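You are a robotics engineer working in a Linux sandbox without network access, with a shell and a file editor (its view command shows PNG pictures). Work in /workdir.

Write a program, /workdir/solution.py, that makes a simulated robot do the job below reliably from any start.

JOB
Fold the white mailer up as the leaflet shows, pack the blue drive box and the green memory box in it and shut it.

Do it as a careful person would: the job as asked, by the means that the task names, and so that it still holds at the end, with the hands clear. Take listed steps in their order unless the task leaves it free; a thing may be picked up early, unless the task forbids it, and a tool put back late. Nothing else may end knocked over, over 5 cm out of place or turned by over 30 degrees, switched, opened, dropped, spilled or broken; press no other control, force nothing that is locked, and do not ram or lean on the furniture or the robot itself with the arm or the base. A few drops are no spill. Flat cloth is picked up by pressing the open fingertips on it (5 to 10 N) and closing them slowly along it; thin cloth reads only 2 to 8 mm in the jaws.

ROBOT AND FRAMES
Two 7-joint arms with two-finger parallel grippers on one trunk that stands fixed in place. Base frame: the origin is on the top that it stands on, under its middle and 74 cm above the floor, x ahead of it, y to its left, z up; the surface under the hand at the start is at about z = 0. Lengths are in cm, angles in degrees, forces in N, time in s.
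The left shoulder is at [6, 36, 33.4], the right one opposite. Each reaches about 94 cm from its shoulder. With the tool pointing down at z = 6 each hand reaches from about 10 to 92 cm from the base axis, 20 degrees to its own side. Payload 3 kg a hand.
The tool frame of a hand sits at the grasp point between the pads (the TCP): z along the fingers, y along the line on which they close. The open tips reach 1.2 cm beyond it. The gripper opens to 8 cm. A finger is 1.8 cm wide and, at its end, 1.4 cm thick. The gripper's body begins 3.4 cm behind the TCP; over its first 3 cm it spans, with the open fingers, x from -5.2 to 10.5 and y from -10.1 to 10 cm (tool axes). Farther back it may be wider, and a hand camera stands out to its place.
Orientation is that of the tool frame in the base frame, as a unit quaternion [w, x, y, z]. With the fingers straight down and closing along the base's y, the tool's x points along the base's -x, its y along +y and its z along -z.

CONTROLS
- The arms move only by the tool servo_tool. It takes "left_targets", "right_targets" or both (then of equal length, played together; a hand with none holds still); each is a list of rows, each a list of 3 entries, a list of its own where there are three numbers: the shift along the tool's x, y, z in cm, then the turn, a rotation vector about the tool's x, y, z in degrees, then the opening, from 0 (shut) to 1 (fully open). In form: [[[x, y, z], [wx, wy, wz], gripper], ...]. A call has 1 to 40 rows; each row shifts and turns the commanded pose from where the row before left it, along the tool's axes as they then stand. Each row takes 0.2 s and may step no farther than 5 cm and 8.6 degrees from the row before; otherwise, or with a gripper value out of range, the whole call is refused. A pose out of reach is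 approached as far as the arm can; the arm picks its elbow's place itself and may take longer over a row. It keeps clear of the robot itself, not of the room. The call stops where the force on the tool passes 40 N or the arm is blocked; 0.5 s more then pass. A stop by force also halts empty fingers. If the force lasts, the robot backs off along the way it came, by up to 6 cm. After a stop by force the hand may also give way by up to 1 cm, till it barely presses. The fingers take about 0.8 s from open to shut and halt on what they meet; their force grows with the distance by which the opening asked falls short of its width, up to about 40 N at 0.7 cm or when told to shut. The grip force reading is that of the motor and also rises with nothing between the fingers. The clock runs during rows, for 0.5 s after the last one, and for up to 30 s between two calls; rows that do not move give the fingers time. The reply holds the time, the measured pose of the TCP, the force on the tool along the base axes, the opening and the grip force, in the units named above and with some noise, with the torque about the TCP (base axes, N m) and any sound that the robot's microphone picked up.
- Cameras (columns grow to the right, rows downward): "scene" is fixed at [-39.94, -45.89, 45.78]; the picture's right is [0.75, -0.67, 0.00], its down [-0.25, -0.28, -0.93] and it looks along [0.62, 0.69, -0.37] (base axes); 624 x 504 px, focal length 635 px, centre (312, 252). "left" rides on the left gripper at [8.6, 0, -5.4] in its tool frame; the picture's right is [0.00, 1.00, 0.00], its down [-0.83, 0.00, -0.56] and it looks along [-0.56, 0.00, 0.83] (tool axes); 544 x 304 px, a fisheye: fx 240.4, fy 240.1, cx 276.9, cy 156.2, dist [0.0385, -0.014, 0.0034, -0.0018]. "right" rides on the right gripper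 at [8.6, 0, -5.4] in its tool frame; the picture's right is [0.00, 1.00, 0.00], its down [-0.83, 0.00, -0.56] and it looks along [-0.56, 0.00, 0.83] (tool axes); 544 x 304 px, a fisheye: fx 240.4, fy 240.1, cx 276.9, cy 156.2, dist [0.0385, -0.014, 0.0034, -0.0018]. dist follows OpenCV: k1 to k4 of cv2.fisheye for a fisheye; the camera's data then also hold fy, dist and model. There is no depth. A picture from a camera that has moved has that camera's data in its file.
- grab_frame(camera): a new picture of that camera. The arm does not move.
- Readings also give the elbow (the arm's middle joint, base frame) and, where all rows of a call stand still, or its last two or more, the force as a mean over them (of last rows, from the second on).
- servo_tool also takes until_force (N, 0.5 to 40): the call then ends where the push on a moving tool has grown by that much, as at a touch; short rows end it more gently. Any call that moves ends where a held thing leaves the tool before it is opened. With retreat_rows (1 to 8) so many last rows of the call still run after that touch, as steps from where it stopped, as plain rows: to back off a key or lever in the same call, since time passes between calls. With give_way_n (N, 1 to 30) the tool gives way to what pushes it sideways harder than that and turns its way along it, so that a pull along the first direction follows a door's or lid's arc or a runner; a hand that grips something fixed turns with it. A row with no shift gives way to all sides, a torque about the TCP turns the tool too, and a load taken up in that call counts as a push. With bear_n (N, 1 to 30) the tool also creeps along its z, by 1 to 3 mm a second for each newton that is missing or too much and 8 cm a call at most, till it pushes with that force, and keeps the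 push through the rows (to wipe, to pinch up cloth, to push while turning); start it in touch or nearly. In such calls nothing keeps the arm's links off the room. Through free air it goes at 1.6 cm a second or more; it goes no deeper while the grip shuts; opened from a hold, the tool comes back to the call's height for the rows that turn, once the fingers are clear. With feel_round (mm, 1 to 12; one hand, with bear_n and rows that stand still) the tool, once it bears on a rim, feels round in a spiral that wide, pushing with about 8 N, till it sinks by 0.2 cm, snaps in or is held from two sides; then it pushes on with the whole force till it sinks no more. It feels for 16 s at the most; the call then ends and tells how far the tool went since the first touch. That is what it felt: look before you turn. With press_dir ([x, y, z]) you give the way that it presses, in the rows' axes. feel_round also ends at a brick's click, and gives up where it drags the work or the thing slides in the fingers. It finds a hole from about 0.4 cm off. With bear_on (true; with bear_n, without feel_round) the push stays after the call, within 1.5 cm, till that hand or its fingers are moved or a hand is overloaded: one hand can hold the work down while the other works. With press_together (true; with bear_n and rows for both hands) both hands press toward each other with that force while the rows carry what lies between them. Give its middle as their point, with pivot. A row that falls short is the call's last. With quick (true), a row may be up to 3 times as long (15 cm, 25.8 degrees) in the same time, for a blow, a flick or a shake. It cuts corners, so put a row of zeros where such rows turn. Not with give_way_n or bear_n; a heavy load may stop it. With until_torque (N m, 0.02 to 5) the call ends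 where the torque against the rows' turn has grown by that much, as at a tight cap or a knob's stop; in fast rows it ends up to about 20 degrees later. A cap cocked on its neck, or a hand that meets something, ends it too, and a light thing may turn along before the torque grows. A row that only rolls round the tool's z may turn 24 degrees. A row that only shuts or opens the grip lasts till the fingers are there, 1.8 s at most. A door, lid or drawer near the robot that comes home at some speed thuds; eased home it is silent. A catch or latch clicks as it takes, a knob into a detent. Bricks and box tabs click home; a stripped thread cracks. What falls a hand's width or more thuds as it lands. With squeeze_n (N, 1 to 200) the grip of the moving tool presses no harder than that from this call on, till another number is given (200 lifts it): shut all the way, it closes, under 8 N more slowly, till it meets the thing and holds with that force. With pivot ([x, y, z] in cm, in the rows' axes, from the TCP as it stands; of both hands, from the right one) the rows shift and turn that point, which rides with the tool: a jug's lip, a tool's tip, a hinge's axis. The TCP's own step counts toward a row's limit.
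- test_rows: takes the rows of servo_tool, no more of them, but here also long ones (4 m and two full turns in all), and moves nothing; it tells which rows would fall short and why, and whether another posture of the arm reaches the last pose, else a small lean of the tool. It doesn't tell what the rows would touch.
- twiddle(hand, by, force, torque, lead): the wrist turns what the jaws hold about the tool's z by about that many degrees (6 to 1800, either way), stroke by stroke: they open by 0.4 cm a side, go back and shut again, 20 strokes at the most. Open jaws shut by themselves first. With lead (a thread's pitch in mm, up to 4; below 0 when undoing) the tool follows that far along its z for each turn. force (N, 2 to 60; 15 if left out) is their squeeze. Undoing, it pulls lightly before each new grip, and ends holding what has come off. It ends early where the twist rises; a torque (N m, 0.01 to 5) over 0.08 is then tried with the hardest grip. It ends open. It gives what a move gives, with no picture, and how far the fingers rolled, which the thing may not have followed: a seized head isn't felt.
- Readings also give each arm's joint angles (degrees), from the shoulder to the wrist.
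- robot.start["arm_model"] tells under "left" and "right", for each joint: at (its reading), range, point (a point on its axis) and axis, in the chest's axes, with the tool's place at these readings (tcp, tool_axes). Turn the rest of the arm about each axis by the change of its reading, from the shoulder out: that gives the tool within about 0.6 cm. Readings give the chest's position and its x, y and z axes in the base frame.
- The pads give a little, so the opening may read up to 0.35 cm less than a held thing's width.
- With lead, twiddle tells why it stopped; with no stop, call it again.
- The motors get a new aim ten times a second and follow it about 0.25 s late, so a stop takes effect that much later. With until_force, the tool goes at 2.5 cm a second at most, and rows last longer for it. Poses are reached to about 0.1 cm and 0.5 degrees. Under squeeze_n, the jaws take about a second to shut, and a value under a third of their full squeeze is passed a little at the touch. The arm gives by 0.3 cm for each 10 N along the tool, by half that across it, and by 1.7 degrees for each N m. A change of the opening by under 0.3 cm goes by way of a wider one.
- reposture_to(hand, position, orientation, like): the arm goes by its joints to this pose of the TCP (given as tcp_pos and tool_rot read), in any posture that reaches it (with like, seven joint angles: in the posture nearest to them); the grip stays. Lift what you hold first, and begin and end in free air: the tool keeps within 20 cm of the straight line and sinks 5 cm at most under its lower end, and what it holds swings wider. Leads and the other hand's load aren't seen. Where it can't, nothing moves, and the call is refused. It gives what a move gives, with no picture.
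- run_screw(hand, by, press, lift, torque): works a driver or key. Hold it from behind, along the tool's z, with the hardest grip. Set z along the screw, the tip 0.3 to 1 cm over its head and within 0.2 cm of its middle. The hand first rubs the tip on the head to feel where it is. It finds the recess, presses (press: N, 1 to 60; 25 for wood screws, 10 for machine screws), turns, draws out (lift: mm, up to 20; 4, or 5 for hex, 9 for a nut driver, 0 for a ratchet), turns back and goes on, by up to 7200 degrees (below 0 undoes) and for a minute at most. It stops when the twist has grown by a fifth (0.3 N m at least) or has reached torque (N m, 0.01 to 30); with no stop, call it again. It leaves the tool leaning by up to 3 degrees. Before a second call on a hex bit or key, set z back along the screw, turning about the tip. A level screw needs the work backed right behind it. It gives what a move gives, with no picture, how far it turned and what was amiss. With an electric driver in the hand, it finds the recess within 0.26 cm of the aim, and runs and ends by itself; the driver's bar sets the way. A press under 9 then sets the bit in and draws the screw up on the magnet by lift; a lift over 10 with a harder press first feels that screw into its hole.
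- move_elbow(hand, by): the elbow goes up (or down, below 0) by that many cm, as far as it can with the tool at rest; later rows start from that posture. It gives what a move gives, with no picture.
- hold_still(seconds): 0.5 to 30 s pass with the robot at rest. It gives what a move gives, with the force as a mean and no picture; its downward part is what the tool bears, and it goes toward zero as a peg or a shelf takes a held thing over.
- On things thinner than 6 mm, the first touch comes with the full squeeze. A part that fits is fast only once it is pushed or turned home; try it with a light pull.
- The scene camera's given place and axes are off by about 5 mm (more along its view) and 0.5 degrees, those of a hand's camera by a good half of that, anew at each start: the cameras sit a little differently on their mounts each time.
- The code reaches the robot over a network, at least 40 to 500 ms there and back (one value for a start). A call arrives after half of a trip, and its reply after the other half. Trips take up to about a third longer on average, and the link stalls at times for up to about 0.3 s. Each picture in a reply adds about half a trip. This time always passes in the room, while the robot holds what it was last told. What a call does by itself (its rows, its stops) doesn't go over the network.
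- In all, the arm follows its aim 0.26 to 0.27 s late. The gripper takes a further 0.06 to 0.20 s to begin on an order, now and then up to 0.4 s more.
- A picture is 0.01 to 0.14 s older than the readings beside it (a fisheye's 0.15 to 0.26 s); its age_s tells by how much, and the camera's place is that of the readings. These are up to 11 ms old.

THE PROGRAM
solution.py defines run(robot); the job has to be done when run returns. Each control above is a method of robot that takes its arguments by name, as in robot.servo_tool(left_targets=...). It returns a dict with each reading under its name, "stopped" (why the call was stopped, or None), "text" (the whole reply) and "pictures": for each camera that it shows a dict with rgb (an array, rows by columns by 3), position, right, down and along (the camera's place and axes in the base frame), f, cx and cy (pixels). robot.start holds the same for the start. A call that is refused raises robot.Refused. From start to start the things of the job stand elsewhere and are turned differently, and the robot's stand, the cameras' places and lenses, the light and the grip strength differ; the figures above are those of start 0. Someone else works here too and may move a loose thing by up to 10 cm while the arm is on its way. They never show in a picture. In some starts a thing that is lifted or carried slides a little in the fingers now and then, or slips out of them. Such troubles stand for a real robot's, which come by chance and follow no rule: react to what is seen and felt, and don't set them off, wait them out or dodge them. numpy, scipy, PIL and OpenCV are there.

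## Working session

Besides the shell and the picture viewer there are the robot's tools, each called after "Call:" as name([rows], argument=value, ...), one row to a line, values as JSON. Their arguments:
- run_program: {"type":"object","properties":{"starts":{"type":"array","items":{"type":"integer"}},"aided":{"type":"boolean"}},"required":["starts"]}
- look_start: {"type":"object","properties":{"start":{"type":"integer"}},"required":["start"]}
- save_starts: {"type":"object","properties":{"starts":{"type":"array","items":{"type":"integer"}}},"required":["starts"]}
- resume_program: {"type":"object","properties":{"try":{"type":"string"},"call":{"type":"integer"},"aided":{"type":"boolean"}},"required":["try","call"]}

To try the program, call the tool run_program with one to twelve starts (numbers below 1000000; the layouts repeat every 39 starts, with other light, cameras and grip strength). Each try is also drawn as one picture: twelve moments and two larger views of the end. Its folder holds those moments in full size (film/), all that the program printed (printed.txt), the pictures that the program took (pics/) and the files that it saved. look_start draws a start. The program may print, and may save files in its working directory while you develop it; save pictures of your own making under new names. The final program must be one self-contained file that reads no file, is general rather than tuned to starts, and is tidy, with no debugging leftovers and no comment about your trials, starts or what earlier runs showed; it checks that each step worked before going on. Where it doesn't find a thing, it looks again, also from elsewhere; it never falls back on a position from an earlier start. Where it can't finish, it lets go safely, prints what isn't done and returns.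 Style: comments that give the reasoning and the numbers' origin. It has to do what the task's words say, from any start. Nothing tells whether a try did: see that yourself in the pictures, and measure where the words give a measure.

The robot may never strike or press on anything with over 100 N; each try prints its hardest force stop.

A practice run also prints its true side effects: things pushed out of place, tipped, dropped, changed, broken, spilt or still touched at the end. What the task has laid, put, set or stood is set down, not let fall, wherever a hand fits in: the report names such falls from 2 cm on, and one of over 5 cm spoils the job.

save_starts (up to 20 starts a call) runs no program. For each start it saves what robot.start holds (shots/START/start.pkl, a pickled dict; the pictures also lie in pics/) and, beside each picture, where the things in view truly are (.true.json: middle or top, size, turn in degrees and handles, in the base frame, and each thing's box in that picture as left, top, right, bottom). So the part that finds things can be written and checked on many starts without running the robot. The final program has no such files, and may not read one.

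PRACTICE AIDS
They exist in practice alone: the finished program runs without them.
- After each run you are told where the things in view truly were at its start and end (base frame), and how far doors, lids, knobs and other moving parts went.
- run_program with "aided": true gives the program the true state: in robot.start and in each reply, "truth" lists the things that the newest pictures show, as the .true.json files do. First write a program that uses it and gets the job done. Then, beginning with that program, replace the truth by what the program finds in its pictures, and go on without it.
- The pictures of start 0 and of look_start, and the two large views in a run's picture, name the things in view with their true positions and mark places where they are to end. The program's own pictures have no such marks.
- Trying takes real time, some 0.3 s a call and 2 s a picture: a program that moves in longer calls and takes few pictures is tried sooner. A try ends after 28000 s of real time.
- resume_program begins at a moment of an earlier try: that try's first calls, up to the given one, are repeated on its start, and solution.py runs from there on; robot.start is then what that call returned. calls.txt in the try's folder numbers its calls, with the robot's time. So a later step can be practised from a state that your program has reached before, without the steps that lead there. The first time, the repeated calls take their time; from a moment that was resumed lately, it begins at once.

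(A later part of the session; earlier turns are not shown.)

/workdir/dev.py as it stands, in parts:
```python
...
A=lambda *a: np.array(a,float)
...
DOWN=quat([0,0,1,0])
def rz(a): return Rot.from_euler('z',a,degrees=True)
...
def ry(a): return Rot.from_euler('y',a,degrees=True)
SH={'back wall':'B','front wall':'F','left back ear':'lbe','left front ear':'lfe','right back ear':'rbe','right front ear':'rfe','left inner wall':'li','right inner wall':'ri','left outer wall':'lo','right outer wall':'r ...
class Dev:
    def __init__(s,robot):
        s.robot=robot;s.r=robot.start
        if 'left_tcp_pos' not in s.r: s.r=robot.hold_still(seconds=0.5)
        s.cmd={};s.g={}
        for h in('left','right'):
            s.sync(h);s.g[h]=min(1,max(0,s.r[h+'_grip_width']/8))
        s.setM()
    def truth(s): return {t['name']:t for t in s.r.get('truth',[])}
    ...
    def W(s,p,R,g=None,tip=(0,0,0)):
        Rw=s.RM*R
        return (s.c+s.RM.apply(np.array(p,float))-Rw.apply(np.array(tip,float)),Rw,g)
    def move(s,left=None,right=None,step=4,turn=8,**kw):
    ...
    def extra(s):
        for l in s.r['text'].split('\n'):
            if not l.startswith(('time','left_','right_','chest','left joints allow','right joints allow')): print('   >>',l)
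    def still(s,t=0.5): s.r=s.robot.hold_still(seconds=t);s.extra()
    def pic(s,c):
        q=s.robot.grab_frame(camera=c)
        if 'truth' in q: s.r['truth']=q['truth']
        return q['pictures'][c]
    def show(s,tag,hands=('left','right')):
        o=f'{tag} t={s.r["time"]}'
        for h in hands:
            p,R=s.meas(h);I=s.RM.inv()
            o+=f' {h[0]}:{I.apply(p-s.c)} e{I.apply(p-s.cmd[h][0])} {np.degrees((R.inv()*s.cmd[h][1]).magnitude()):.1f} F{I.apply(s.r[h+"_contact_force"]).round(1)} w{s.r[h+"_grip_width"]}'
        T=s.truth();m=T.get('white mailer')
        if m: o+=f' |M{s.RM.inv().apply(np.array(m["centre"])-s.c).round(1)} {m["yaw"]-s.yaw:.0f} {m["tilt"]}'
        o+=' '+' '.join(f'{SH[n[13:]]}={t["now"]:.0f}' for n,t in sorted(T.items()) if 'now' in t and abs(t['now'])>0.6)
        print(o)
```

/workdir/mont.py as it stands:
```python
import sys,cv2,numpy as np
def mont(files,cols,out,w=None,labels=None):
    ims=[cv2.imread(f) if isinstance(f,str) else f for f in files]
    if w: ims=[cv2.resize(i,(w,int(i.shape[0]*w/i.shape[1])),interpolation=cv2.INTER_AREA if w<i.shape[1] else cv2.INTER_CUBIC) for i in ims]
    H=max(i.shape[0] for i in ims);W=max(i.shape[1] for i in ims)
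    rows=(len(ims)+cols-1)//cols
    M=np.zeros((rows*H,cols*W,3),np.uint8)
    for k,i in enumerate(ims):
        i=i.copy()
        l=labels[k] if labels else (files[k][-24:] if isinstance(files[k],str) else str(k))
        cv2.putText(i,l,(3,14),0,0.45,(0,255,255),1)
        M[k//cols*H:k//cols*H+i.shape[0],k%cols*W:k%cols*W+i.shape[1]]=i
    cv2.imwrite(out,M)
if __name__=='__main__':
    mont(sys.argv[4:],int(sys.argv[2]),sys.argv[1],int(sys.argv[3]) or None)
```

Call:
run_program(starts=[1], aided=true)

```text
start 1: the program ran to its end; ended at 48 s after 32 calls; force stops 0; side effects: mailer is still touched; picture: runs/004_start1/film.png
truly, at the start (base frame, cm): white mailer middle [28.5, -1.3, 0.2], turned 86.0 degrees; blue drive box middle [25.2, -33.9, 0.8], turned 27.0 degrees; white mailer inside top [28.1, -1.3, 0.3], turned 86.0 degrees; green memory box middle [11.7, 19.9, 0.8], turned 70.0 degrees; white mailer left front ear middle [36.0, -12.7, 0.2], turned to -0.0 degrees (shut 90.0, open 0.0); white mailer left inner wall middle [27.2, -19.6, 0.2], turned to 0.0 degrees (shut 90.0, open 0.0); white mailer right front ear middle [37.5, 8.9, 0.2], turned to -0.0 degrees (shut 90.0, open 0.0); white mailer left wall top middle [27.5, -16.4, 0.2], turned to 0.0 degrees (shut 90.0, open 0.0); white mailer left outer wall middle [27.7, -13.1, 0.2], turned to -0.0 degrees (shut 90.0, open 0.0); white mailer front wall middle [36.8, -1.9, 0.2], turned to 0.0 degrees (shut 90.0, open 0.0); white mailer right wall top middle [29.6, 13.7, 0.2], turned to 0.0 degrees (shut 90.0, open 0.0); white mailer right outer wall middle [29.4, 10.4, 0.2], turned to -0.0 degrees (shut 90.0, open 0.0); white mailer right inner wall middle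 [29.8, 16.9, 0.2], turned to 0.0 degrees (shut 90.0, open 0.0)
truly, at the end (base frame, cm): white mailer middle [28.5, -1.6, 0.2], turned 85.0 degrees; blue drive box middle [25.2, -33.9, 0.8], turned 27.0 degrees; white mailer inside top [28.1, -1.6, 0.3], turned 85.0 degrees; green memory box middle [11.7, 19.9, 0.8], turned 70.0 degrees; white mailer left outer wall middle [27.4, -13.4, 0.2], turned to 0.0 degrees (shut 90.0, open 0.0); white mailer right front ear middle [37.6, 8.5, 0.2], turned to 1.2 degrees (shut 90.0, open 0.0); white mailer right wall top middle [29.8, 13.4, 0.2], turned to -0.0 degrees (shut 90.0, open 0.0); white mailer right inner wall middle [30.0, 16.6, 0.2], turned to -0.0 degrees (shut 90.0, open 0.0); white mailer left back ear middle [19.3, -11.8, 0.2], turned to 0.0 degrees (shut 90.0, open 0.0); white mailer back wall middle [20.1, -0.9, 0.2], turned to 0.0 degrees (shut 90.0, open 0.0); white mailer right outer wall middle [29.5, 10.1, 0.2], turned to 0.0 degrees (shut 90.0, open 0.0); white mailer left wall top middle [27.2, -16.7, 0.2], turned to -0.0 degrees (shut 90.0, open 0.0); white mailer left front ear middle [35.7, -13.2, 0.2], turned to 0.0 degrees (shut 90.0, open 0.0); white mailer front wall middle [36.7, -2.3, 0.2], turned to 0.0 degrees (shut 90.0, open 0.0); white mailer left inner wall middle [26.9, -19.9, 0.2], turned to -0.0 degrees (shut 90.0, open 0.0); white mailer left lid wing middle [11.1, -10.0, 0.2], turned to 0.0 degrees (shut 90.0, open 0.0)
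truly, parts that move: white mailer left front ear turns from 90 (shut) to 0 (open) degrees: -0 at the start, -0 to -0 on the way, 0 at the end; white mailer left inner wall turns from 90 (shut) to 0 (open) degrees: 0 at the start, 0 to 0 on the way, -0 at the end; white mailer right front ear turns from 90 (shut) to 0 (open) degrees: -0 at the start, -0 to 1.3 on the way, 1.2 at the end; white mailer left wall top turns from 90 (shut) to 0 (open) degrees: 0 at the start, 0 to 0 on the way, -0 at the end; white mailer left outer wall turns from 90 (shut) to 0 (open) degrees: -0 at the start, -0 to -0 on the way, 0 at the end; white mailer front wall turns from 90 (shut) to 0 (open) degrees: 0 at the start, 0 to 0 on the way, 0 at the end; white mailer right wall top turns from 90 (shut) to 0 (open) degrees: 0 at the start, 0 to 0 on the way, -0 at the end; white mailer right outer wall turns from 90 (shut) to 0 (open) degrees: -0 at the start, -0 to -0 on the way, 0 at the end
.28] 0.2 F[-0.1  1.5  9.3] w0.0 |M[0.  0.  0.2] 0 0 
b t=14.7 l:[14.94 -7.96  2.22] e[0.06 0.04 0.02] 0.2 F[-0.3 -0.1 -0.3] w0.0 r:[-5.71  1.    1.8 ] e[0.   0.   0.28] 0.2 F[-0.8  1.1  9.8] w0.0 |M[0.  0.  0.2] 0 0 
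   >> stopped in row 12 (left hand): the force on the tool changed by as much as was asked; the commanded pose now lies on the row's line, as far along as the tool got
table t=17.7 l:[14.92 -8.01  1.24] e[0. 0. 0.] 0.0 F[-0.3 -1.   0.3] w0.0 r:[-5.72  1.    1.82] e[-0.01 -0.    0.3 ] 0.1 F[0.6 0.  1.6] w0.0 |M[0.  0.  0.2] 0 0 
b t=18.5 l:[14.85 -8.01  1.31] e[-0.03 -0.01  0.03] 0.2 F[ 0.5 -0.1 -0.7] w0.0 r:[-5.72  1.    1.82] e[-0.01 -0.    0.3 ] 0.1 F[-0.2  0.3  1. ] w0.0 |M[0.  0.  0.2] 0 0 
edge t=21.6 l:[14.2  -8.01  1.27] e[-0.08 -0.01 -0.01] 0.2 F[0.6 0.3 0.2] w0.0 r:[-5.72  1.    1.82] e[-0.01 -0.    0.3 ] 0.1 F[0.2 0.1 0.5] w0.0 |M[-0.1 -0.   0.2] 0 0 
edge t=23.9 l:[13.99 -8.03  1.27] e[-0.09 -0.03 -0.01] 0.2 F[0.1 0.2 0.9] w0.0 r:[-5.72  1.    1.82] e[-0.01 -0.    0.3 ] 0.1 F[-0.2 -0.2  1.1] w0.0 |M[-0.3 -0.   0.2] -1 0 
edge t=26.3 l:[13.93 -7.95  1.26] e[-0.05  0.05 -0.02] 0.2 F[ 0.6 -1.   0.3] w0.0 r:[-5.72  1.    1.82] e[-0.01 -0.    0.3 ] 0.1 F[-0.7  0.5  1.2] w0.0 |M[-0.3 -0.   0.2] -1 0 
arc10 t=29.0 l:[13.91 -7.98  2.1 ] e[0.   0.02 0.02] 0.2 F[-0.2 -0.4  0.6] w0.0 r:[-5.72  1.    1.82] e[-0.01 -0.    0.3 ] 0.1 F[-0.9  0.1  1.1] w0.0 |M[-0.3 -0.   0.2] -1 0 rfe=1
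arc20 t=31.8 l:[13.73 -7.97  2.85] e[ 0.03  0.03 -0.  ] 0.2 F[0.7 1.2 0.3] w0.0 r:[-5.72  1.    1.82] e[-0.01 -0.    0.3 ] 0.1 F[0.3 0.5 0.5] w0.0 |M[-0.3 -0.   0.2] -1 0 rfe=1
arc30 t=34.5 l:[13.39 -8.01  3.65] e[ 0.03 -0.01  0.07] 0.2 F[-0.1  0.4  0.6] w0.0 r:[-5.72  1.    1.82] e[-0.01 -0.    0.3 ] 0.1 F[-0.6  0.7  0.6] w0.0 |M[-0.3 -0.   0.2] -1 0 rfe=1
arc45 t=37.7 l:[12.64 -7.96  4.57] e[0.   0.04 0.04] 0.2 F[-0.9  0.2  0.6] w0.0 r:[-5.72  1.    1.82] e[-0.01 -0.    0.3 ] 0.1 F[-0.5  0.1  0.7] w0.0 |M[-0.3 -0.   0.2] -1 0 rfe=1
arc60 t=40.8 l:[11.68 -7.99  5.31] e[-0.    0.01  0.05] 0.2 F[1.2 0.7 0.1] w0.0 r:[-5.72  1.    1.82] e[-0.01 -0.    0.3 ] 0.1 F[ 0.1 -0.5  0.1] w0.0 |M[-0.3 -0.   0.2] -1 0 rfe=1
off t=41.9 l:[15.83 -8.01  4.25] e[-0.05 -0.01  0.05] 0.1 F[ 0.7 -0.1 -0.1] w0.0 r:[-5.72  1.    1.82] e[-0.01 -0.    0.3 ] 0.1 F[-0.4 -0.4 -0.3] w0.0 |M[-0.3 -0.   0.2] -1 0 rfe=1
off t=47.5 l:[15.81 -8.02  4.26] e[-0.07 -0.02  0.06] 0.2 F[-0.3 -0.  -0.3] w0.0 r:[-5.72  1.    1.82] e[-0.01 -0.    0.3 ] 0.1 F[-0.7 -0.5  0.5] w0.0 |M[-0.3 -0.   0.2] -1 0 rfe=1
```

```bash
cd /workdir; head -12 runs/004_start1/printed.txt | sed 's/l:.* r:/r:/'
```

```text
a t=3.0 r:[-5.67  1.05 13.  ] e[0.02 0.05 0.02] 0.3 F[-0.2  0.5  0. ] w0.0 |M[0.  0.  0.2] 0 0 
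a t=4.2 r:[-5.67  0.97  3.02] e[ 0.02 -0.03  0.04] 0.2 F[-0.1 -0.6 -0.3] w0.0 |M[0.  0.  0.2] 0 0 
   >> stopped in row 8 (right hand): the force on the tool changed by as much as was asked; the commanded pose now lies on the row's line, as far along as the tool got
touch t=6.3 r:[-5.71  1.    1.82] e[0. 0. 0.] 0.0 F[-0.9  0.4  0.9] w0.0 |M[0.  0.  0.2] 0 0 
still t=7.9 r:[-5.71  1.    1.82] e[0. 0. 0.] 0.0 F[-0.6 -1.2 -0.6] w0.0 |M[0.  0.  0.2] 0 0 
press t=8.7 r:[-5.71  1.01  1.8 ] e[-0.    0.01  0.28] 0.2 F[-0.4  1.8  9.1] w0.0 |M[0.  0.  0.2] 0 0 
zero t=9.5 r:[-5.71  1.01  1.8 ] e[-0.    0.01  0.28] 0.2 F[-0.4  2.3 10. ] w0.0 |M[0.  0.  0.2] 0 0 
zero t=10.3 r:[-5.71  1.    1.8 ] e[0.   0.   0.28] 0.2 F[-0.3  2.1  8.4] w0.0 |M[0.  0.  0.2] 0 0 
b t=13.3 r:[-5.71  1.    1.8 ] e[0.   0.   0.28] 0.2 F[-0.1  1.5  9.3] w0.0 |M[0.  0.  0.2] 0 0 
b t=14.7 r:[-5.71  1.    1.8 ] e[0.   0.   0.28] 0.2 F[-0.8  1.1  9.8] w0.0 |M[0.  0.  0.2] 0 0 
   >> stopped in row 12 (left hand): the force on the tool changed by as much as was asked; the commanded pose now lies on the row's line, as far along as the tool got
table t=17.7 r:[-5.72  1.    1.82] e[-0.01 -0.    0.3 ] 0.1 F[0.6 0.  1.6] w0.0 |M[0.  0.  0.2] 0 0 
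```

```bash
cd /workdir; python3 - <<'E'
s=open('dev.py').read()
s=s.replace("        print(o)\n","        print(o,file=LOG,flush=True)\n").replace("print('   >>',l)","print('   >>',l,file=LOG,flush=True)").replace("class Dev:","LOG=open('log.txt','w')\ndef log(*a): print(*a,file=LOG,flush=True)\nclass Dev:")
open('dev.py','w').write(s)
E
cat > last.sh <<'E'
d=$(ls -d /workdir/runs/* | tail -1); echo $d; cat $d/log.txt
E
cat > solution.py <<'E'
import sys; sys.path.insert(0,'/workdir')
from dev import *
def run(robot):
    d=Dev(robot)
    TIP=(0,0,1.2)
    Rh=ry(-35)*DOWN
    d.move(right=[d.W([-5,1,12],Rh,0,TIP),d.W([-5,1,2],Rh,0,TIP)])
    d.move(right=d.W([-5,1,0.2],Rh,0,TIP),step=.3);d.show('hold',['right'])
    L=['left']
    Rl=rz(180)*DOWN
    C=(-.88,0,1.2)
    d.move(left=[d.W([15,-8,10],Rl,0,C),d.W([14,-8,1],Rl,0,C)])
    d.move(left=d.W([14,-8,.08],Rl,0,C));d.pic('left');d.show('b',L)
    for x in(13.4,13.3,13.2):
        d.move(left=d.W([x,-8,.08],Rl,0,C),step=.2);d.still(1);d.show('edge',L)
    for a in (10,20,30,45,60):
        d.move(left=d.W([8.5+4.6*np.cos(np.radians(a)),-8,.08+4.6*np.sin(np.radians(a))],Rl,0,C),step=.3);d.still(3);d.show(f'arc{a}',L)
    d.pic('left')
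    d.move(left=d.W([14,-8,4],Rl,0,C));d.show('off',L);d.still(5);d.pic('left');d.show('off',L)
    d.move(left=d.W([14,-8,.3],Rl,0,C))
    for amax in (60,90,110,130):
        arc=[d.W([8.5+4*np.cos(a)+.15*np.sin(a),-8,.15+4*np.sin(a)-.15*np.cos(a)],Rl,0,C) for a in np.radians(np.arange(10,amax+1,10))]
        d.move(left=arc);d.still(10);d.show(f'at{amax}',L)
        d.move(left=arc[::-1]);d.pic('left');d.show(f'off',L);d.still(10);d.show('10s',L)
    d.still(30);d.show('30s',L)
E
```

```text
(no output)
```

Call:
run_program(starts=[1], aided=true)

```text
start 1: the program ran to its end; ended at 186 s after 47 calls; force stops 0; side effects: mailer is still touched; picture: runs/005_start1/film.png
truly, at the start (base frame, cm): white mailer middle [28.5, -1.3, 0.2], turned 86.0 degrees; blue drive box middle [25.2, -33.9, 0.8], turned 27.0 degrees; white mailer inside top [28.1, -1.3, 0.3], turned 86.0 degrees; green memory box middle [11.7, 19.9, 0.8], turned 70.0 degrees; white mailer left front ear middle [36.0, -12.7, 0.2], turned to -0.0 degrees (shut 90.0, open 0.0); white mailer left inner wall middle [27.2, -19.6, 0.2], turned to 0.0 degrees (shut 90.0, open 0.0); white mailer right front ear middle [37.5, 8.9, 0.2], turned to -0.0 degrees (shut 90.0, open 0.0); white mailer left wall top middle [27.5, -16.4, 0.2], turned to 0.0 degrees (shut 90.0, open 0.0); white mailer left outer wall middle [27.7, -13.1, 0.2], turned to -0.0 degrees (shut 90.0, open 0.0); white mailer front wall middle [36.8, -1.9, 0.2], turned to 0.0 degrees (shut 90.0, open 0.0); white mailer right wall top middle [29.6, 13.7, 0.2], turned to 0.0 degrees (shut 90.0, open 0.0); white mailer right outer wall middle [29.4, 10.4, 0.2], turned to -0.0 degrees (shut 90.0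, open 0.0); white mailer right inner wall middle [29.8, 16.9, 0.2], turned to 0.0 degrees (shut 90.0, open 0.0)
truly, at the end (base frame, cm): white mailer middle [28.7, -1.4, 0.2], turned 85.0 degrees; blue drive box middle [25.2, -33.9, 0.8], turned 27.0 degrees; white mailer inside top [28.3, -1.4, 0.3], turned 85.0 degrees; green memory box middle [11.7, 19.9, 0.8], turned 70.0 degrees; white mailer right front ear middle [37.7, 7.0, 2.4], turned to 74.9 degrees (shut 90.0, open 0.0); white mailer left outer wall middle [27.7, -13.2, 0.2], turned to 0.1 degrees (shut 90.0, open 0.0); white mailer right wall top middle [30.0, 13.6, 0.2], turned to -0.0 degrees (shut 90.0, open 0.0); white mailer right outer wall middle [29.7, 10.4, 0.2], turned to 0.0 degrees (shut 90.0, open 0.0); white mailer left back ear middle [19.6, -11.5, 0.2], turned to 0.0 degrees (shut 90.0, open 0.0); white mailer right inner wall middle [30.3, 16.8, 0.2], turned to -0.0 degrees (shut 90.0, open 0.0); white mailer back wall middle [20.4, -0.7, 0.2], turned to 0.0 degrees (shut 90.0, open 0.0); white mailer left wall top middle [27.4, -16.4, 0.2], turned to -0.0 degrees (shut 90.0, open 0.0); white mailer left front ear middle [35.9, -12.9, 0.2], turned to 0.0 degrees (shut 90.0, open 0.0); white mailer front wall middle [37.0, -2.1, 0.2], turned to 0.0 degrees (shut 90.0, open 0.0); white mailer left inner wall middle [27.1, -19.6, 0.2], turned to -0.0 degrees (shut 90.0, open 0.0); white mailer right back ear middle [21.5, 10.1, 0.2], turned to 0.0 degrees (shut 90.0, open 0.0)
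truly, parts that move: white mailer left front ear turns from 90 (shut) to 0 (open) degrees: -0 at the start, -0 to -0 on the way, 0 at the end; white mailer left inner wall turns from 90 (shut) to 0 (open) degrees: 0 at the start, 0 to 0 on the way, -0 at the end; white mailer right front ear turns from 90 (shut) to 0 (open) degrees: -0 at the start, -0 to 127 on the way, 74.9 at the end; white mailer left wall top turns from 90 (shut) to 0 (open) degrees: 0 at the start, 0 to 0 on the way, -0 at the end; white mailer left outer wall turns from 90 (shut) to 0 (open) degrees: -0 at the start, -0 to 0.1 on the way, 0.1 at the end; white mailer front wall turns from 90 (shut) to 0 (open) degrees: 0 at the start, 0 to 0.1 on the way, 0 at the end; white mailer right wall top turns from 90 (shut) to 0 (open) degrees: 0 at the start, 0 to 0 on the way, -0 at the end; white mailer right outer wall turns from 90 (shut) to 0 (open) degrees: -0 at the start, -0 to -0 on the way, 0 at the end
```

```bash
sh /workdir/last.sh
```

```text
/workdir/runs/005_start1
hold t=5.4 r:[-5.7   1.    1.78] e[-0.02  0.    0.6 ] 0.2 F[-1.4  5.2 19.2] w0.0 |M[0.  0.  0.2] 0 0 
b t=9.8 l:[14.84 -7.97  1.26] e[-0.04  0.03 -0.02] 0.3 F[-0.5 -0.3  0.3] w0.0 |M[0.  0.  0.2] 0 0 
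edge t=12.8 l:[14.33 -7.99  1.29] e[0.05 0.01 0.01] 0.3 F[ 2.  -0.7  0.1] w0.0 |M[0.  0.  0.2] 0 0 
edge t=15.2 l:[14.32 -8.    1.29] e[ 0.14 -0.    0.01] 0.2 F[2.9 0.1 0.4] w0.0 |M[ 0.  -0.1  0.2] 0 0 
edge t=17.6 l:[14.31 -8.    1.29] e[ 0.23 -0.    0.01] 0.2 F[ 6.1 -2.2  0.4] w0.0 |M[ 0.  -0.1  0.2] 0 0 
arc10 t=22.3 l:[14.19 -8.06  2.12] e[ 0.28 -0.06  0.04] 0.3 F[ 7.6 -2.1  1. ] w0.0 |M[-0.1 -0.1  0.2] 0 0 rfe=9
arc20 t=27.1 l:[13.93 -8.01  2.93] e[ 0.23 -0.01  0.08] 0.3 F[ 7.3 -1.9  2.2] w0.0 |M[-0.1 -0.1  0.2] 0 0 rfe=19
arc30 t=31.8 l:[13.59 -8.01  3.7 ] e[ 0.23 -0.01  0.12] 0.2 F[ 8.  -0.9  1.6] w0.0 |M[-0.1 -0.1  0.2] -1 0 rfe=28
arc45 t=37.0 l:[12.83 -8.06  4.72] e[ 0.2  -0.06  0.19] 0.2 F[7.1 0.1 5.3] w0.0 |M[-0.1 -0.1  0.2] -1 0 rfe=42
arc60 t=42.1 l:[11.76 -8.04  5.6 ] e[ 0.08 -0.04  0.34] 0.3 F[5.  0.8 8.5] w0.0 |M[-0.1 -0.1  0.2] -1 0 rfe=58
off t=43.0 l:[14.86 -7.91  5.2 ] e[-0.02  0.09  0.  ] 0.2 F[-0.1 -0.1  0.2] w0.0 |M[-0.1 -0.1  0.2] -1 0 rfe=30
off t=48.6 l:[14.85 -7.9   5.19] e[-0.03  0.1  -0.01] 0.3 F[-0.7  0.2 -0.6] w0.0 |M[-0.1 -0.1  0.2] -1 0 rfe=30
at60 t=62.0 l:[11.5  -7.96  4.8 ] e[-0.01  0.04  0.06] 0.2 F[ 0.6  0.1 -0.3] w0.0 |M[-0.1 -0.1  0.2] -1 0 rfe=64
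off t=63.8 l:[13.71 -8.09  2.  ] e[ 0.36 -0.09  0.1 ] 0.2 F[ 9.3 -1.4  4.1] w0.0 |M[-0.2 -0.2  0.2] -1 0 rfe=24
10s t=74.5 l:[13.68 -8.12  2.  ] e[ 0.33 -0.12  0.1 ] 0.2 F[ 8.6 -2.5  4.1] w0.0 |M[-0.2 -0.2  0.2] -1 0 rfe=24
at90 t=87.5 l:[ 9.5  -7.96  5.38] e[-0.03  0.04  0.03] 0.2 F[ 1.2 -0.4 -0.2] w0.0 |M[-0.2 -0.2  0.2] -1 0 rfe=87
off t=89.8 l:[13.27 -7.99  1.94] e[-0.08  0.01  0.04] 0.2 F[ 0.7 -0.4 -0.7] w0.0 |M[-0.2 -0.2  0.2] -1 0 rfe=50
10s t=100.5 l:[13.26 -7.99  1.95] e[-0.09  0.01  0.05] 0.2 F[-0.2 -0.3  0.2] w0.0 |M[-0.1 -0.2  0.2] -1 0 rfe=50
at110 t=113.8 l:[ 8.17 -8.02  5.2 ] e[ 0.02 -0.02  0.04] 0.2 F[ 1.4 -1.   0.9] w0.0 |M[-0.1 -0.2  0.2] -1 0 rfe=106
off t=116.6 l:[13.36 -7.98  1.97] e[0.01 0.02 0.07] 0.2 F[-0.7  0.1  1.4] w0.0 |M[-0.1 -0.2  0.2] -1 0 rfe=62
10s t=127.3 l:[13.35 -7.98  1.98] e[0.   0.02 0.08] 0.2 F[-0.1 -0.1  0.3] w0.0 |M[-0.1 -0.2  0.2] -1 0 rfe=62
at130 t=141.0 l:[ 6.9  -7.99  4.58] e[-0.02  0.01  0.07] 0.2 F[ 1.3 -0.   0.8] w0.0 |M[-0.1 -0.2  0.2] -1 0 rfe=127
off t=144.2 l:[13.35 -7.93  1.99] e[0.   0.07 0.09] 0.2 F[ 0.4 -0.4  1.6] w0.0 |M[-0.1 -0.2  0.2] -1 0 rfe=75
10s t=154.9 l:[13.36 -7.94  2.  ] e[0.01 0.06 0.1 ] 0.2 F[-0.5 -0.6 -0.2] w0.0 |M[-0.1 -0.2  0.2] -1 0 rfe=75
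30s t=185.5 l:[13.36 -7.94  2.  ] e[0.01 0.06 0.1 ] 0.2 F[0.4 0.3 0.5] w0.0 |M[-0.1 -0.2  0.2] -1 0 rfe=75
```

```bash
cd /workdir; cat > solution.py <<'E'
import sys; sys.path.insert(0,'/workdir')
from dev import *
def run(robot):
    d=Dev(robot);d.extra=lambda:None
    d.move(right=(A(22,-14,3),rz(150)*ry(-25)*DOWN,1));d.still();d.pic('right')
    d.move(right=(A(50,-14,14),rz(90)*ry(-55)*DOWN,1))
    for yaw,zs in ((0,(.5,-1,-2,-3,-3.6,-4.2,-5,-6,-7,-8,-10)),(90,(.5,-.5,-1,-1.5,-2,-2.5,-3,-3.3,-3.6,-4.2,-5,-7)),(180,(.5,-2.5,-3.3,-3.6,-4.2,-5,-6,-7,-8,-10,-12,-14,-17))):
        R=rz(yaw)*DOWN
        d.move(left=(A(55,15,8),R,0));d.still();d.pic('right')
        o=[]
        for z in zs:
            d.move(left=(A(53,15,z),R,0))
            d.move(left=(A(39,15,z),R,0),step=.4,until_force=3)
            o.append((z,round(d.r['left_tcp_pos'][0],2)))
            d.move(left=(A(54,15,z),R,0))
        log(yaw,o)
        d.move(left=(A(55,15,8),R,0))
E
```

```text
(no output)
```

Call:
run_program(starts=[1], aided=true)

```text
start 1: the program ran to its end; ended at 211 s after 124 calls; force stops 18, the hardest at 62 N; side effects: none; picture: runs/006_start1/film.png
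truly, at the start (base frame, cm): white mailer middle [28.5, -1.3, 0.2], turned 86.0 degrees; blue drive box middle [25.2, -33.9, 0.8], turned 27.0 degrees; white mailer inside top [28.1, -1.3, 0.3], turned 86.0 degrees; green memory box middle [11.7, 19.9, 0.8], turned 70.0 degrees; white mailer left front ear middle [36.0, -12.7, 0.2], turned to -0.0 degrees (shut 90.0, open 0.0); white mailer left inner wall middle [27.2, -19.6, 0.2], turned to 0.0 degrees (shut 90.0, open 0.0); white mailer right front ear middle [37.5, 8.9, 0.2], turned to -0.0 degrees (shut 90.0, open 0.0); white mailer left wall top middle [27.5, -16.4, 0.2], turned to 0.0 degrees (shut 90.0, open 0.0); white mailer left outer wall middle [27.7, -13.1, 0.2], turned to -0.0 degrees (shut 90.0, open 0.0); white mailer front wall middle [36.8, -1.9, 0.2], turned to 0.0 degrees (shut 90.0, open 0.0); white mailer right wall top middle [29.6, 13.7, 0.2], turned to 0.0 degrees (shut 90.0, open 0.0); white mailer right outer wall middle [29.4, 10.4, 0.2], turned to -0.0 degrees (shut 90.0, open 0.0); white mailer right inner wall middle [29.8, 16.9, 0.2], turned to 0.0 degrees (shut 90.0, open 0.0)
truly, at the end (base frame, cm): white mailer middle [28.4, -1.4, 0.2], turned 86.0 degrees; blue drive box middle [25.2, -33.9, 0.8], turned 27.0 degrees; white mailer inside top [28.0, -1.3, 0.3], turned 86.0 degrees; green memory box middle [11.7, 19.9, 0.8], turned 70.0 degrees; white mailer right front ear middle [37.3, 9.0, 0.2], turned to 0.0 degrees (shut 90.0, open 0.0); white mailer right inner wall middle [29.6, 16.9, 0.2], turned to 0.0 degrees (shut 90.0, open 0.0); white mailer right wall top middle [29.4, 13.7, 0.2], turned to -0.0 degrees (shut 90.0, open 0.0); white mailer right outer wall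 middle [29.2, 10.4, 0.2], turned to 0.0 degrees (shut 90.0, open 0.0); white mailer left front ear middle [35.9, -12.7, 0.2], turned to 0.0 degrees (shut 90.0, open 0.0); white mailer front wall middle [36.7, -1.9, 0.2], turned to 0.0 degrees (shut 90.0, open 0.0); white mailer right back ear middle [20.9, 10.0, 0.2], turned to 0.0 degrees (shut 90.0, open 0.0); white mailer left outer wall middle [27.6, -13.1, 0.2], turned to 0.0 degrees (shut 90.0, open 0.0); white mailer left wall top middle [27.4, -16.4, 0.2], turned to -0.0 degrees (shut 90.0, open 0.0); white mailer left inner wall middle [27.2, -19.6, 0.2], turned to -0.0 degrees (shut 90.0, open 0.0); white mailer back wall middle [20.1, -0.8, 0.2], turned to -0.0 degrees (shut 90.0, open 0.0); white mailer right lid wing middle [12.5, 9.6, 0.2], turned to 0.0 degrees (shut 90.0, open 0.0)
truly, parts that move: white mailer left front ear turns from 90 (shut) to 0 (open) degrees: -0 at the start, -0 to -0 on the way, 0 at the end; white mailer left inner wall turns from 90 (shut) to 0 (open) degrees: 0 at the start, 0 to 0 on the way, -0 at the end; white mailer right front ear turns from 90 (shut) to 0 (open) degrees: -0 at the start, -0 to -0 on the way, 0 at the end; white mailer left wall top turns from 90 (shut) to 0 (open) degrees: 0 at the start, 0 to 0 on the way, -0 at the end; white mailer left outer wall turns from 90 (shut) to 0 (open) degrees: -0 at the start, -0 to -0 on the way, 0 at the end; white mailer front wall turns from 90 (shut) to 0 (open) degrees: 0 at the start, 0 to 0 on the way, 0 at the end; white mailer right wall top turns from 90 (shut) to 0 (open) degrees: 0 at the start, 0 to 0 on the way, -0 at the end; white mailer right outer wall turns from 90 (shut) to 0 (open) degrees: -0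 at the start, -0 to -0 on the way, 0 at the end
```

```bash
cd /workdir; sh last.sh; python3 mont.py /tmp/a.jpg 2 800 $(ls runs/006*/pics/*.png | grep -v /000_)
```

```text
/workdir/runs/006_start1
0 [(0.5, 41.89), (-1, 41.96), (-2, 42.02), (-3, 42.07), (-3.6, 42.74), (-4.2, 42.86), (-5, 50.67), (-6, 51.22), (-7, 51.93), (-8, 51.9), (-10, 51.28)]
90 [(0.5, 42.34), (-0.5, 42.34), (-1, 42.63), (-1.5, 43.03), (-2, 43.28), (-2.5, 43.4), (-3, 43.42), (-3.3, 44.29), (-3.6, 45.73), (-4.2, 45.48), (-5, 45.11), (-7, 45.54)]
180 [(0.5, 42.56), (-2.5, 43.05), (-3.3, 42.9), (-3.6, 43.8), (-4.2, 43.16), (-5, 42.87), (-6, 42.84), (-7, 42.69), (-8, 42.72), (-10, 42.75), (-12, 42.76), (-14, 43.0), (-17, 43.16)]
```

View /tmp/a.jpg

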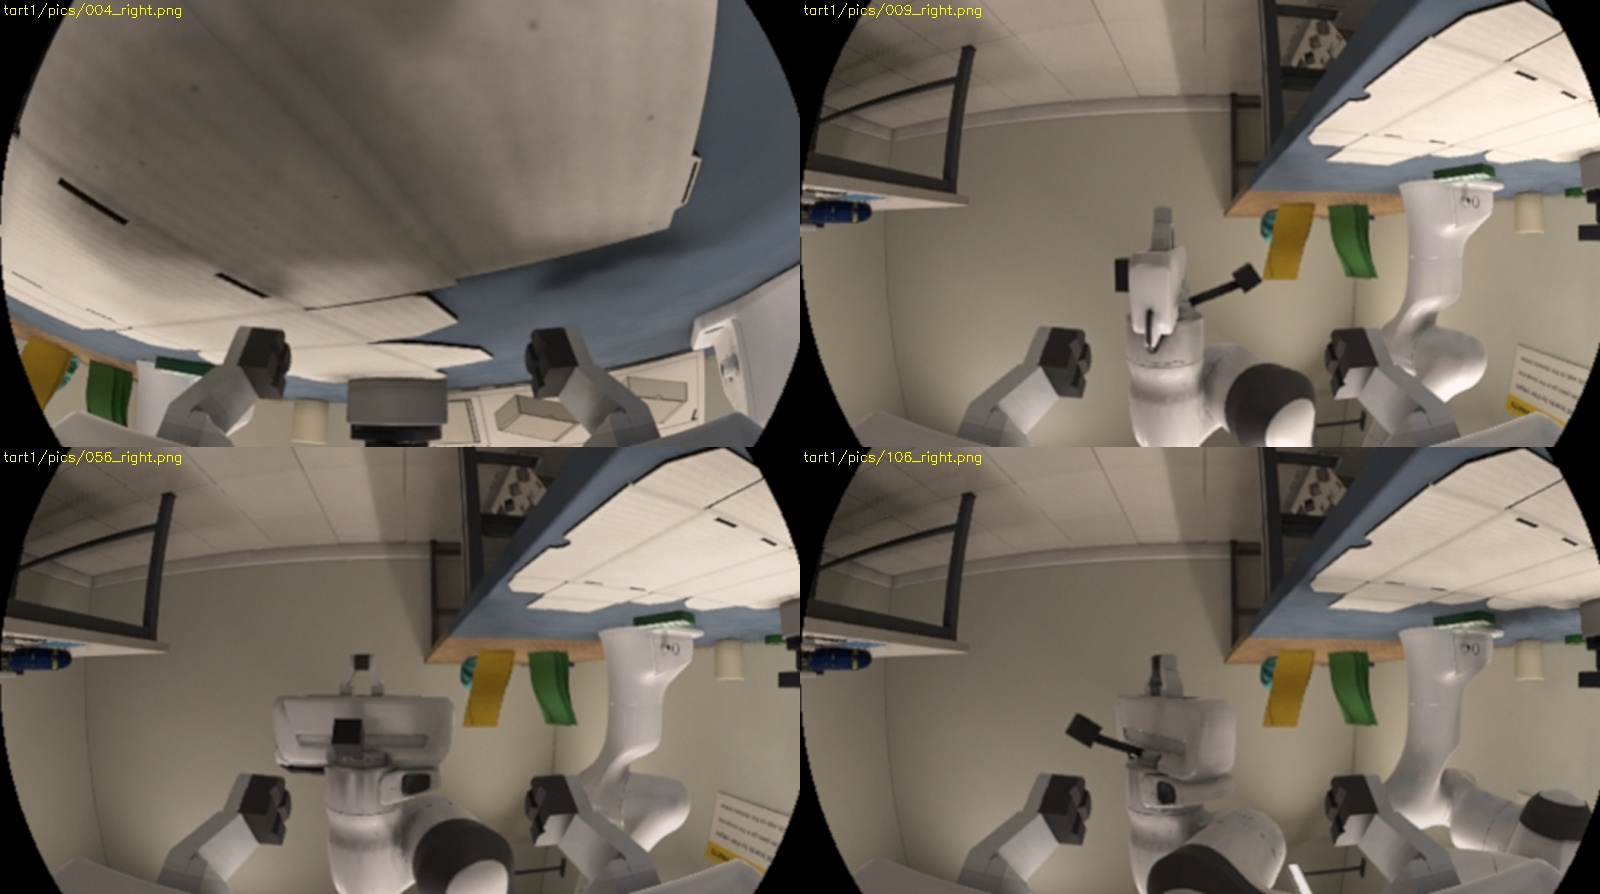

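```bash
cd /workdir; sed -n 60,72p runs/006*/calls.txt; cat > solution.py <<'E'
import sys; sys.path.insert(0,'/workdir')
from dev import *
def run(robot):
    log(robot.start['text'])
    d=Dev(robot)
    R=rz(90)*DOWN
    d.move(left=(A(54,15,-3.3),R,0));log(d.r['text'])
    d.move(left=(A(39,15,-3.3),R,0),step=.2,until_force=3);log(d.r['text'])
E
```

```text
60 125.8 s servo_tool
61 131.6 s servo_tool
62 133.0 s servo_tool
63 133.8 s servo_tool
64 139.6 s servo_tool
65 140.8 s servo_tool
66 141.5 s servo_tool
67 146.9 s servo_tool
68 148.0 s servo_tool
69 148.8 s servo_tool
70 151.3 s servo_tool
71 152.2 s servo_tool
72 153.1 s servo_tool
```

Call:
resume_program(try="006_start1", call=66)

```text
start 1: the program ran to its end; ended at 154 s after 3 calls; force stops 0; side effects: none; picture: runs/007_start1/film.png
truly, at the start (base frame, cm): white mailer middle [28.5, -1.3, 0.2], turned 86.0 degrees; blue drive box middle [25.2, -33.9, 0.8], turned 27.0 degrees; white mailer inside top [28.1, -1.3, 0.3], turned 86.0 degrees; green memory box middle [11.7, 19.9, 0.8], turned 70.0 degrees; white mailer left front ear middle [36.0, -12.7, 0.2], turned to -0.0 degrees (shut 90.0, open 0.0); white mailer left inner wall middle [27.2, -19.6, 0.2], turned to 0.0 degrees (shut 90.0, open 0.0); white mailer right front ear middle [37.5, 8.9, 0.2], turned to -0.0 degrees (shut 90.0, open 0.0); white mailer left wall top middle [27.5, -16.4, 0.2], turned to 0.0 degrees (shut 90.0, open 0.0); white mailer left outer wall middle [27.7, -13.1, 0.2], turned to -0.0 degrees (shut 90.0, open 0.0); white mailer front wall middle [36.8, -1.9, 0.2], turned to 0.0 degrees (shut 90.0, open 0.0); white mailer right wall top middle [29.6, 13.7, 0.2], turned to 0.0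 degrees (shut 90.0, open 0.0); white mailer right outer wall middle [29.4, 10.4, 0.2], turned to -0.0 degrees (shut 90.0, open 0.0); white mailer right inner wall middle [29.8, 16.9, 0.2], turned to 0.0 degrees (shut 90.0, open 0.0)
truly, at the end (base frame, cm): white mailer middle [28.4, -1.4, 0.2], turned 86.0 degrees; blue drive box middle [25.2, -33.9, 0.8], turned 27.0 degrees; white mailer inside top [28.0, -1.3, 0.3], turned 86.0 degrees; green memory box middle [11.7, 19.9, 0.8], turned 70.0 degrees; white mailer right front ear middle [37.3, 8.9, 0.2], turned to -0.0 degrees (shut 90.0, open 0.0); white mailer right inner wall middle [29.6, 16.9, 0.2], turned to 0.1 degrees (shut 90.0, open 0.0); white mailer right wall top middle [29.4, 13.7, 0.2], turned to -0.1 degrees (shut 90.0, open 0.0); white mailer right outer wall middle [29.2, 10.4, 0.2], turned to 0.0 degrees (shut 90.0, open 0.0); white mailer front wall middle [36.7, -1.9, 0.2], turned to 0.0 degrees (shut 90.0, open 0.0); white mailer left front ear middle [35.9, -12.8, 0.2], turned to 0.0 degrees (shut 90.0, open 0.0); white mailer right back ear middle [20.9, 10.0, 0.2], turned to 0.0 degrees (shut 90.0, open 0.0); white mailer left outer wall middle [27.6, -13.1, 0.2], turned to 0.0 degrees (shut 90.0, open 0.0); white mailer left wall top middle [27.4, -16.4, 0.2], turned to -0.0 degrees (shut 90.0, open 0.0); white mailer left inner wall middle [27.2, -19.6, 0.2], turned to -0.0 degrees (shut 90.0, open 0.0); white mailer back wall middle [20.1, -0.8, 0.2], turned to -0.0 degrees (shut 90.0, open 0.0); white mailer right lid wing middle [12.5, 9.6, 0.2], turned to -0.0 degrees (shut 90.0, open 0.0)
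truly, parts that move: white mailer left front ear turns from 90 (shut) to 0 (open) degrees: -0 at the start, -0 to -0 on the way, 0 at the end; white mailer left inner wall turns from 90 (shut) to 0 (open) degrees: 0 at the start, 0 to 0 on the way, -0 at the end; white mailer right front ear turns from 90 (shut) to 0 (open) degrees: -0 at the start, -0 to -0 on the way, -0 at the end; white mailer left wall top turns from 90 (shut) to 0 (open) degrees: 0 at the start, 0 to 0 on the way, -0 at the end; white mailer left outer wall turns from 90 (shut) to 0 (open) degrees: -0 at the start, -0 to -0 on the way, 0 at the end; white mailer front wall turns from 90 (shut) to 0 (open) degrees: 0 at the start, 0 to 0 on the way, 0 at the end; white mailer right wall top turns from 90 (shut) to 0 (open) degrees: 0 at the start, -0.1 to 0 on the way, -0.1 at the end; white mailer right outer wall turns from 90 (shut) to 0 (open) degrees: -0 at the start, -0 to -0 on the way, 0 at the end
```

```bash
cd /workdir; sh last.sh | grep -v -e ^right -e chest
```

```text
/workdir/runs/007_start1
time: 141.5
left_tcp_pos: [52.93, 15.0, -3.36]
left_tool_rot: [-0.001, -0.706, 0.708, -0.003]
left_contact_force: [-0.3, 1.0, 0.3]
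left_wrist_torque: [-0.03, -0.01, -0.01]
left_grip_width: 0.0
left_grip_force: 19.0
left_joint angles: [39.5, 39.7, -11.0, 127.5, 29.3, 14.9, 92.3]
left_elbow: [27.25, 20.43, 52.32]
left joints allow a turn about the tool's z of: [360.0, -50.0]
time: 142.3
left_tcp_pos: [54.0, 15.05, -3.34]
left_tool_rot: [0.001, -0.707, 0.708, 0.001]
left_contact_force: [0.3, 0.6, 0.0]
left_wrist_torque: [-0.02, 0.02, 0.03]
left_grip_width: 0.0
left_grip_force: 18.8
left_joint angles: [39.9, 40.6, -12.3, 125.5, 28.4, 16.5, 93.0]
left_elbow: [27.51, 20.15, 52.1]
left joints allow a turn about the tool's z of: [360.0, -50.0]
   >> stopped in row 13 (left hand): the force on the tool changed by as much as was asked; the commanded pose now lies on the row's line, as far along as the tool got
time: 154.1
left_tcp_pos: [43.92, 14.97, -3.18]
left_tool_rot: [0.001, -0.707, 0.708, 0.001]
left_contact_force: [0.3, 1.2, -0.6]
left_wrist_torque: [-0.03, 0.01, 0.0]
left_grip_width: 0.0
left_grip_force: 19.0
left_joint angles: [41.9, 33.8, -6.0, 141.7, 34.2, 5.6, 92.7]
left_elbow: [24.63, 20.13, 55.08]
left joints allow a turn about the tool's z of: [360.0, -50.0]
stopped in row 13 (left hand): the force on the tool changed by as much as was asked; the commanded pose now lies on the row's line, as far along as the tool got
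```

```bash
cd /workdir; cat > solution.py <<'E'
import sys; sys.path.insert(0,'/workdir')
from dev import *
def run(robot):
    d=Dev(robot)
    def sh(t): log(t,d.r['time'],d.r['left_tcp_pos'],d.r['left_joint angles'],d.r['left_contact_force'])
    d.move(right=(A(50,-34,24),DOWN,1))
    for yaw,zs in ((0,(.5,)),(90,(-3.8,-5,-7)),(-90,(-3.8,-5)),(-180,(.5,-3.6,-4.2,-5,-7,-10,-14))):
        R=rz(yaw)*DOWN
        if yaw==-90: d.move(left=(A(57,10,8),DOWN,0))
        d.move(left=(A(57,10,8),R,0))
        for z in zs:
            d.move(left=(A(57,10,z),R,0))
            d.move(left=(A(30,10,z),R,0),step=.4,until_force=3);sh((yaw,z))
            d.move(left=(A(57,10,z),R,0))
        d.move(left=(A(57,10,8),R,0))
E
```

```text
(no output)
```

Call:
run_program(starts=[10])

```text
start 10: the program ran to its end; ended at 130 s after 49 calls; force stops 0; side effects: none; picture: runs/008_start10/film.png
truly, at the start (base frame, cm): white mailer middle [21.1, -2.2, 0.2], turned 90.0 degrees; blue drive box middle [30.6, -29.8, 0.8], turned -65.0 degrees; white mailer inside top [20.7, -2.2, 0.3], turned 90.0 degrees; green memory box middle [29.6, 29.7, 0.8], turned 146.0 degrees
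truly, at the end (base frame, cm): white mailer middle [21.1, -2.2, 0.2], turned 90.0 degrees; blue drive box middle [30.6, -29.8, 0.8], turned -65.0 degrees; white mailer inside top [20.7, -2.2, 0.3], turned 90.0 degrees; green memory box middle [29.6, 29.7, 0.8], turned 146.0 degrees; white mailer right front ear middle [29.3, 8.7, 0.2], turned to -0.0 degrees (shut 90.0, open 0.0); white mailer front wall middle [29.4, -2.2, 0.2], turned to 0.0 degrees (shut 90.0, open 0.0); white mailer right outer wall middle [21.1, 9.6, 0.2], turned to -0.0 degrees (shut 90.0, open 0.0); white mailer right wall top middle [21.1, 12.9, 0.2], turned to 0.0 degrees (shut 90.0, open 0.0); white mailer left front ear middle [29.3, -13.0, 0.2], turned to -0.0 degrees (shut 90.0, open 0.0); white mailer right inner wall middle [21.1, 16.1, 0.2], turned to 0.0 degrees (shut 90.0, open 0.0); white mailer left inner wall middle [21.1, -20.5, 0.2], turned to 0.0 degrees (shut 90.0, open 0.0); white mailer left wall top middle [21.1, -17.3, 0.2], turned to 0.0 degrees (shut 90.0, open 0.0); white mailer left outer wall middle [21.1, -14.0, 0.2], turned to -0.0 degrees (shut 90.0, open 0.0); white mailer right back ear middle [12.8, 8.7, 0.2], turned to 0.0 degrees (shut 90.0, open 0.0)
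truly, parts that move: white mailer left front ear turns from 90 (shut) to 0 (open) degrees: -0 at the start, -0 to -0 on the way, -0 at the end; white mailer left inner wall turns from 90 (shut) to 0 (open) degrees: 0 at the start, 0 to 0 on the way, 0 at the end; white mailer left wall top turns from 90 (shut) to 0 (open) degrees: 0 at the start, 0 to 0 on the way, 0 at the end; white mailer left outer wall turns from 90 (shut) to 0 (open) degrees: -0 at the start, -0 to -0 on the way, -0 at the end; white mailer front wall turns from 90 (shut) to 0 (open) degrees: 0 at the start, 0 to 0 on the way, 0 at the end; white mailer right front ear turns from 90 (shut) to 0 (open) degrees: -0 at the start, -0 to -0 on the way, -0 at the end; white mailer right outer wall turns from 90 (shut) to 0 (open) degrees: -0 at the start, -0 to -0 on the way, -0 at the end; white mailer right wall top turns from 90 (shut) to 0 (open) degrees: 0 at the start, 0 to 0 on the way, 0 at the end
```

```bash
cd /workdir; sh last.sh | cut -c1-200 | grep -v "changed by as much"
```

```text
/workdir/runs/008_start10
(0, 0.5) 12.9 [41.89, 9.99, 0.47] [31.4, 26.9, 2.9, 144.4, -7.9, 8.9, 41.9] [0.2, 0.7, 0.3]
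(90, -3.8) 24.0 [50.6, 10.12, -3.7] [43.6, 40.1, -9.5, 127.2, 26.0, 14.3, 100.7] [-0.2, 1.3, -0.1]
(90, -5) 29.8 [51.03, 9.83, -4.94] [43.3, 42.5, -9.2, 125.1, 26.8, 14.1, 100.6] [0.7, 0.4, 0.6]
(90, -7) 35.6 [51.08, 10.15, -7.09] [42.8, 46.0, -8.6, 123.4, 27.6, 12.5, 99.9] [0.0, 0.5, 0.3]
(-90, -3.8) 49.9 [50.25, 9.92, -3.56] [18.9, 39.5, 8.4, 127.8, -20.3, 14.3, -45.2] [0.9, -0.4, 2.0]
(-90, -5) 55.8 [51.17, 10.03, -5.18] [19.9, 42.5, 6.8, 125.5, -21.5, 12.7, -44.0] [0.1, -0.1, -0.2]
(-180, 0.5) 71.1 [41.89, 9.98, 0.5] [6.8, 30.0, 20.9, 141.2, -46.6, 14.8, -109.4] [0.3, -0.2, 0.2]
(-180, -3.6) 81.7 [42.72, 10.04, -3.71] [11.0, 37.6, 15.1, 136.2, -51.9, 11.5, -105.7] [1.0, -0.1, -0.5]
(-180, -4.2) 92.1 [42.84, 10.08, -4.07] [10.6, 38.4, 15.2, 135.6, -53.3, 11.6, -104.6] [0.0, 0.3, -0.4]
(-180, -5) 100.8 [46.19, 9.88, -5.18] [7.4, 42.5, 17.4, 129.7, -51.7, 14.8, -108.9] [-0.3, 0.3, -0.9]
(-180, -7) 109.3 [46.22, 9.99, -6.83] [9.1, 45.0, 15.2, 128.0, -54.0, 13.2, -106.8] [0.1, 0.1, -1.2]
(-180, -10) 117.8 [46.23, 9.92, -10.08] [12.0, 50.2, 11.9, 124.3, -56.5, 10.9, -104.2] [0.0, 0.4, 0.5]
(-180, -14) 126.9 [45.39, 10.12, -13.99] [16.0, 56.0, 7.8, 120.5, -59.2, 7.7, -100.7] [0.1, 0.6, 0.3]
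```

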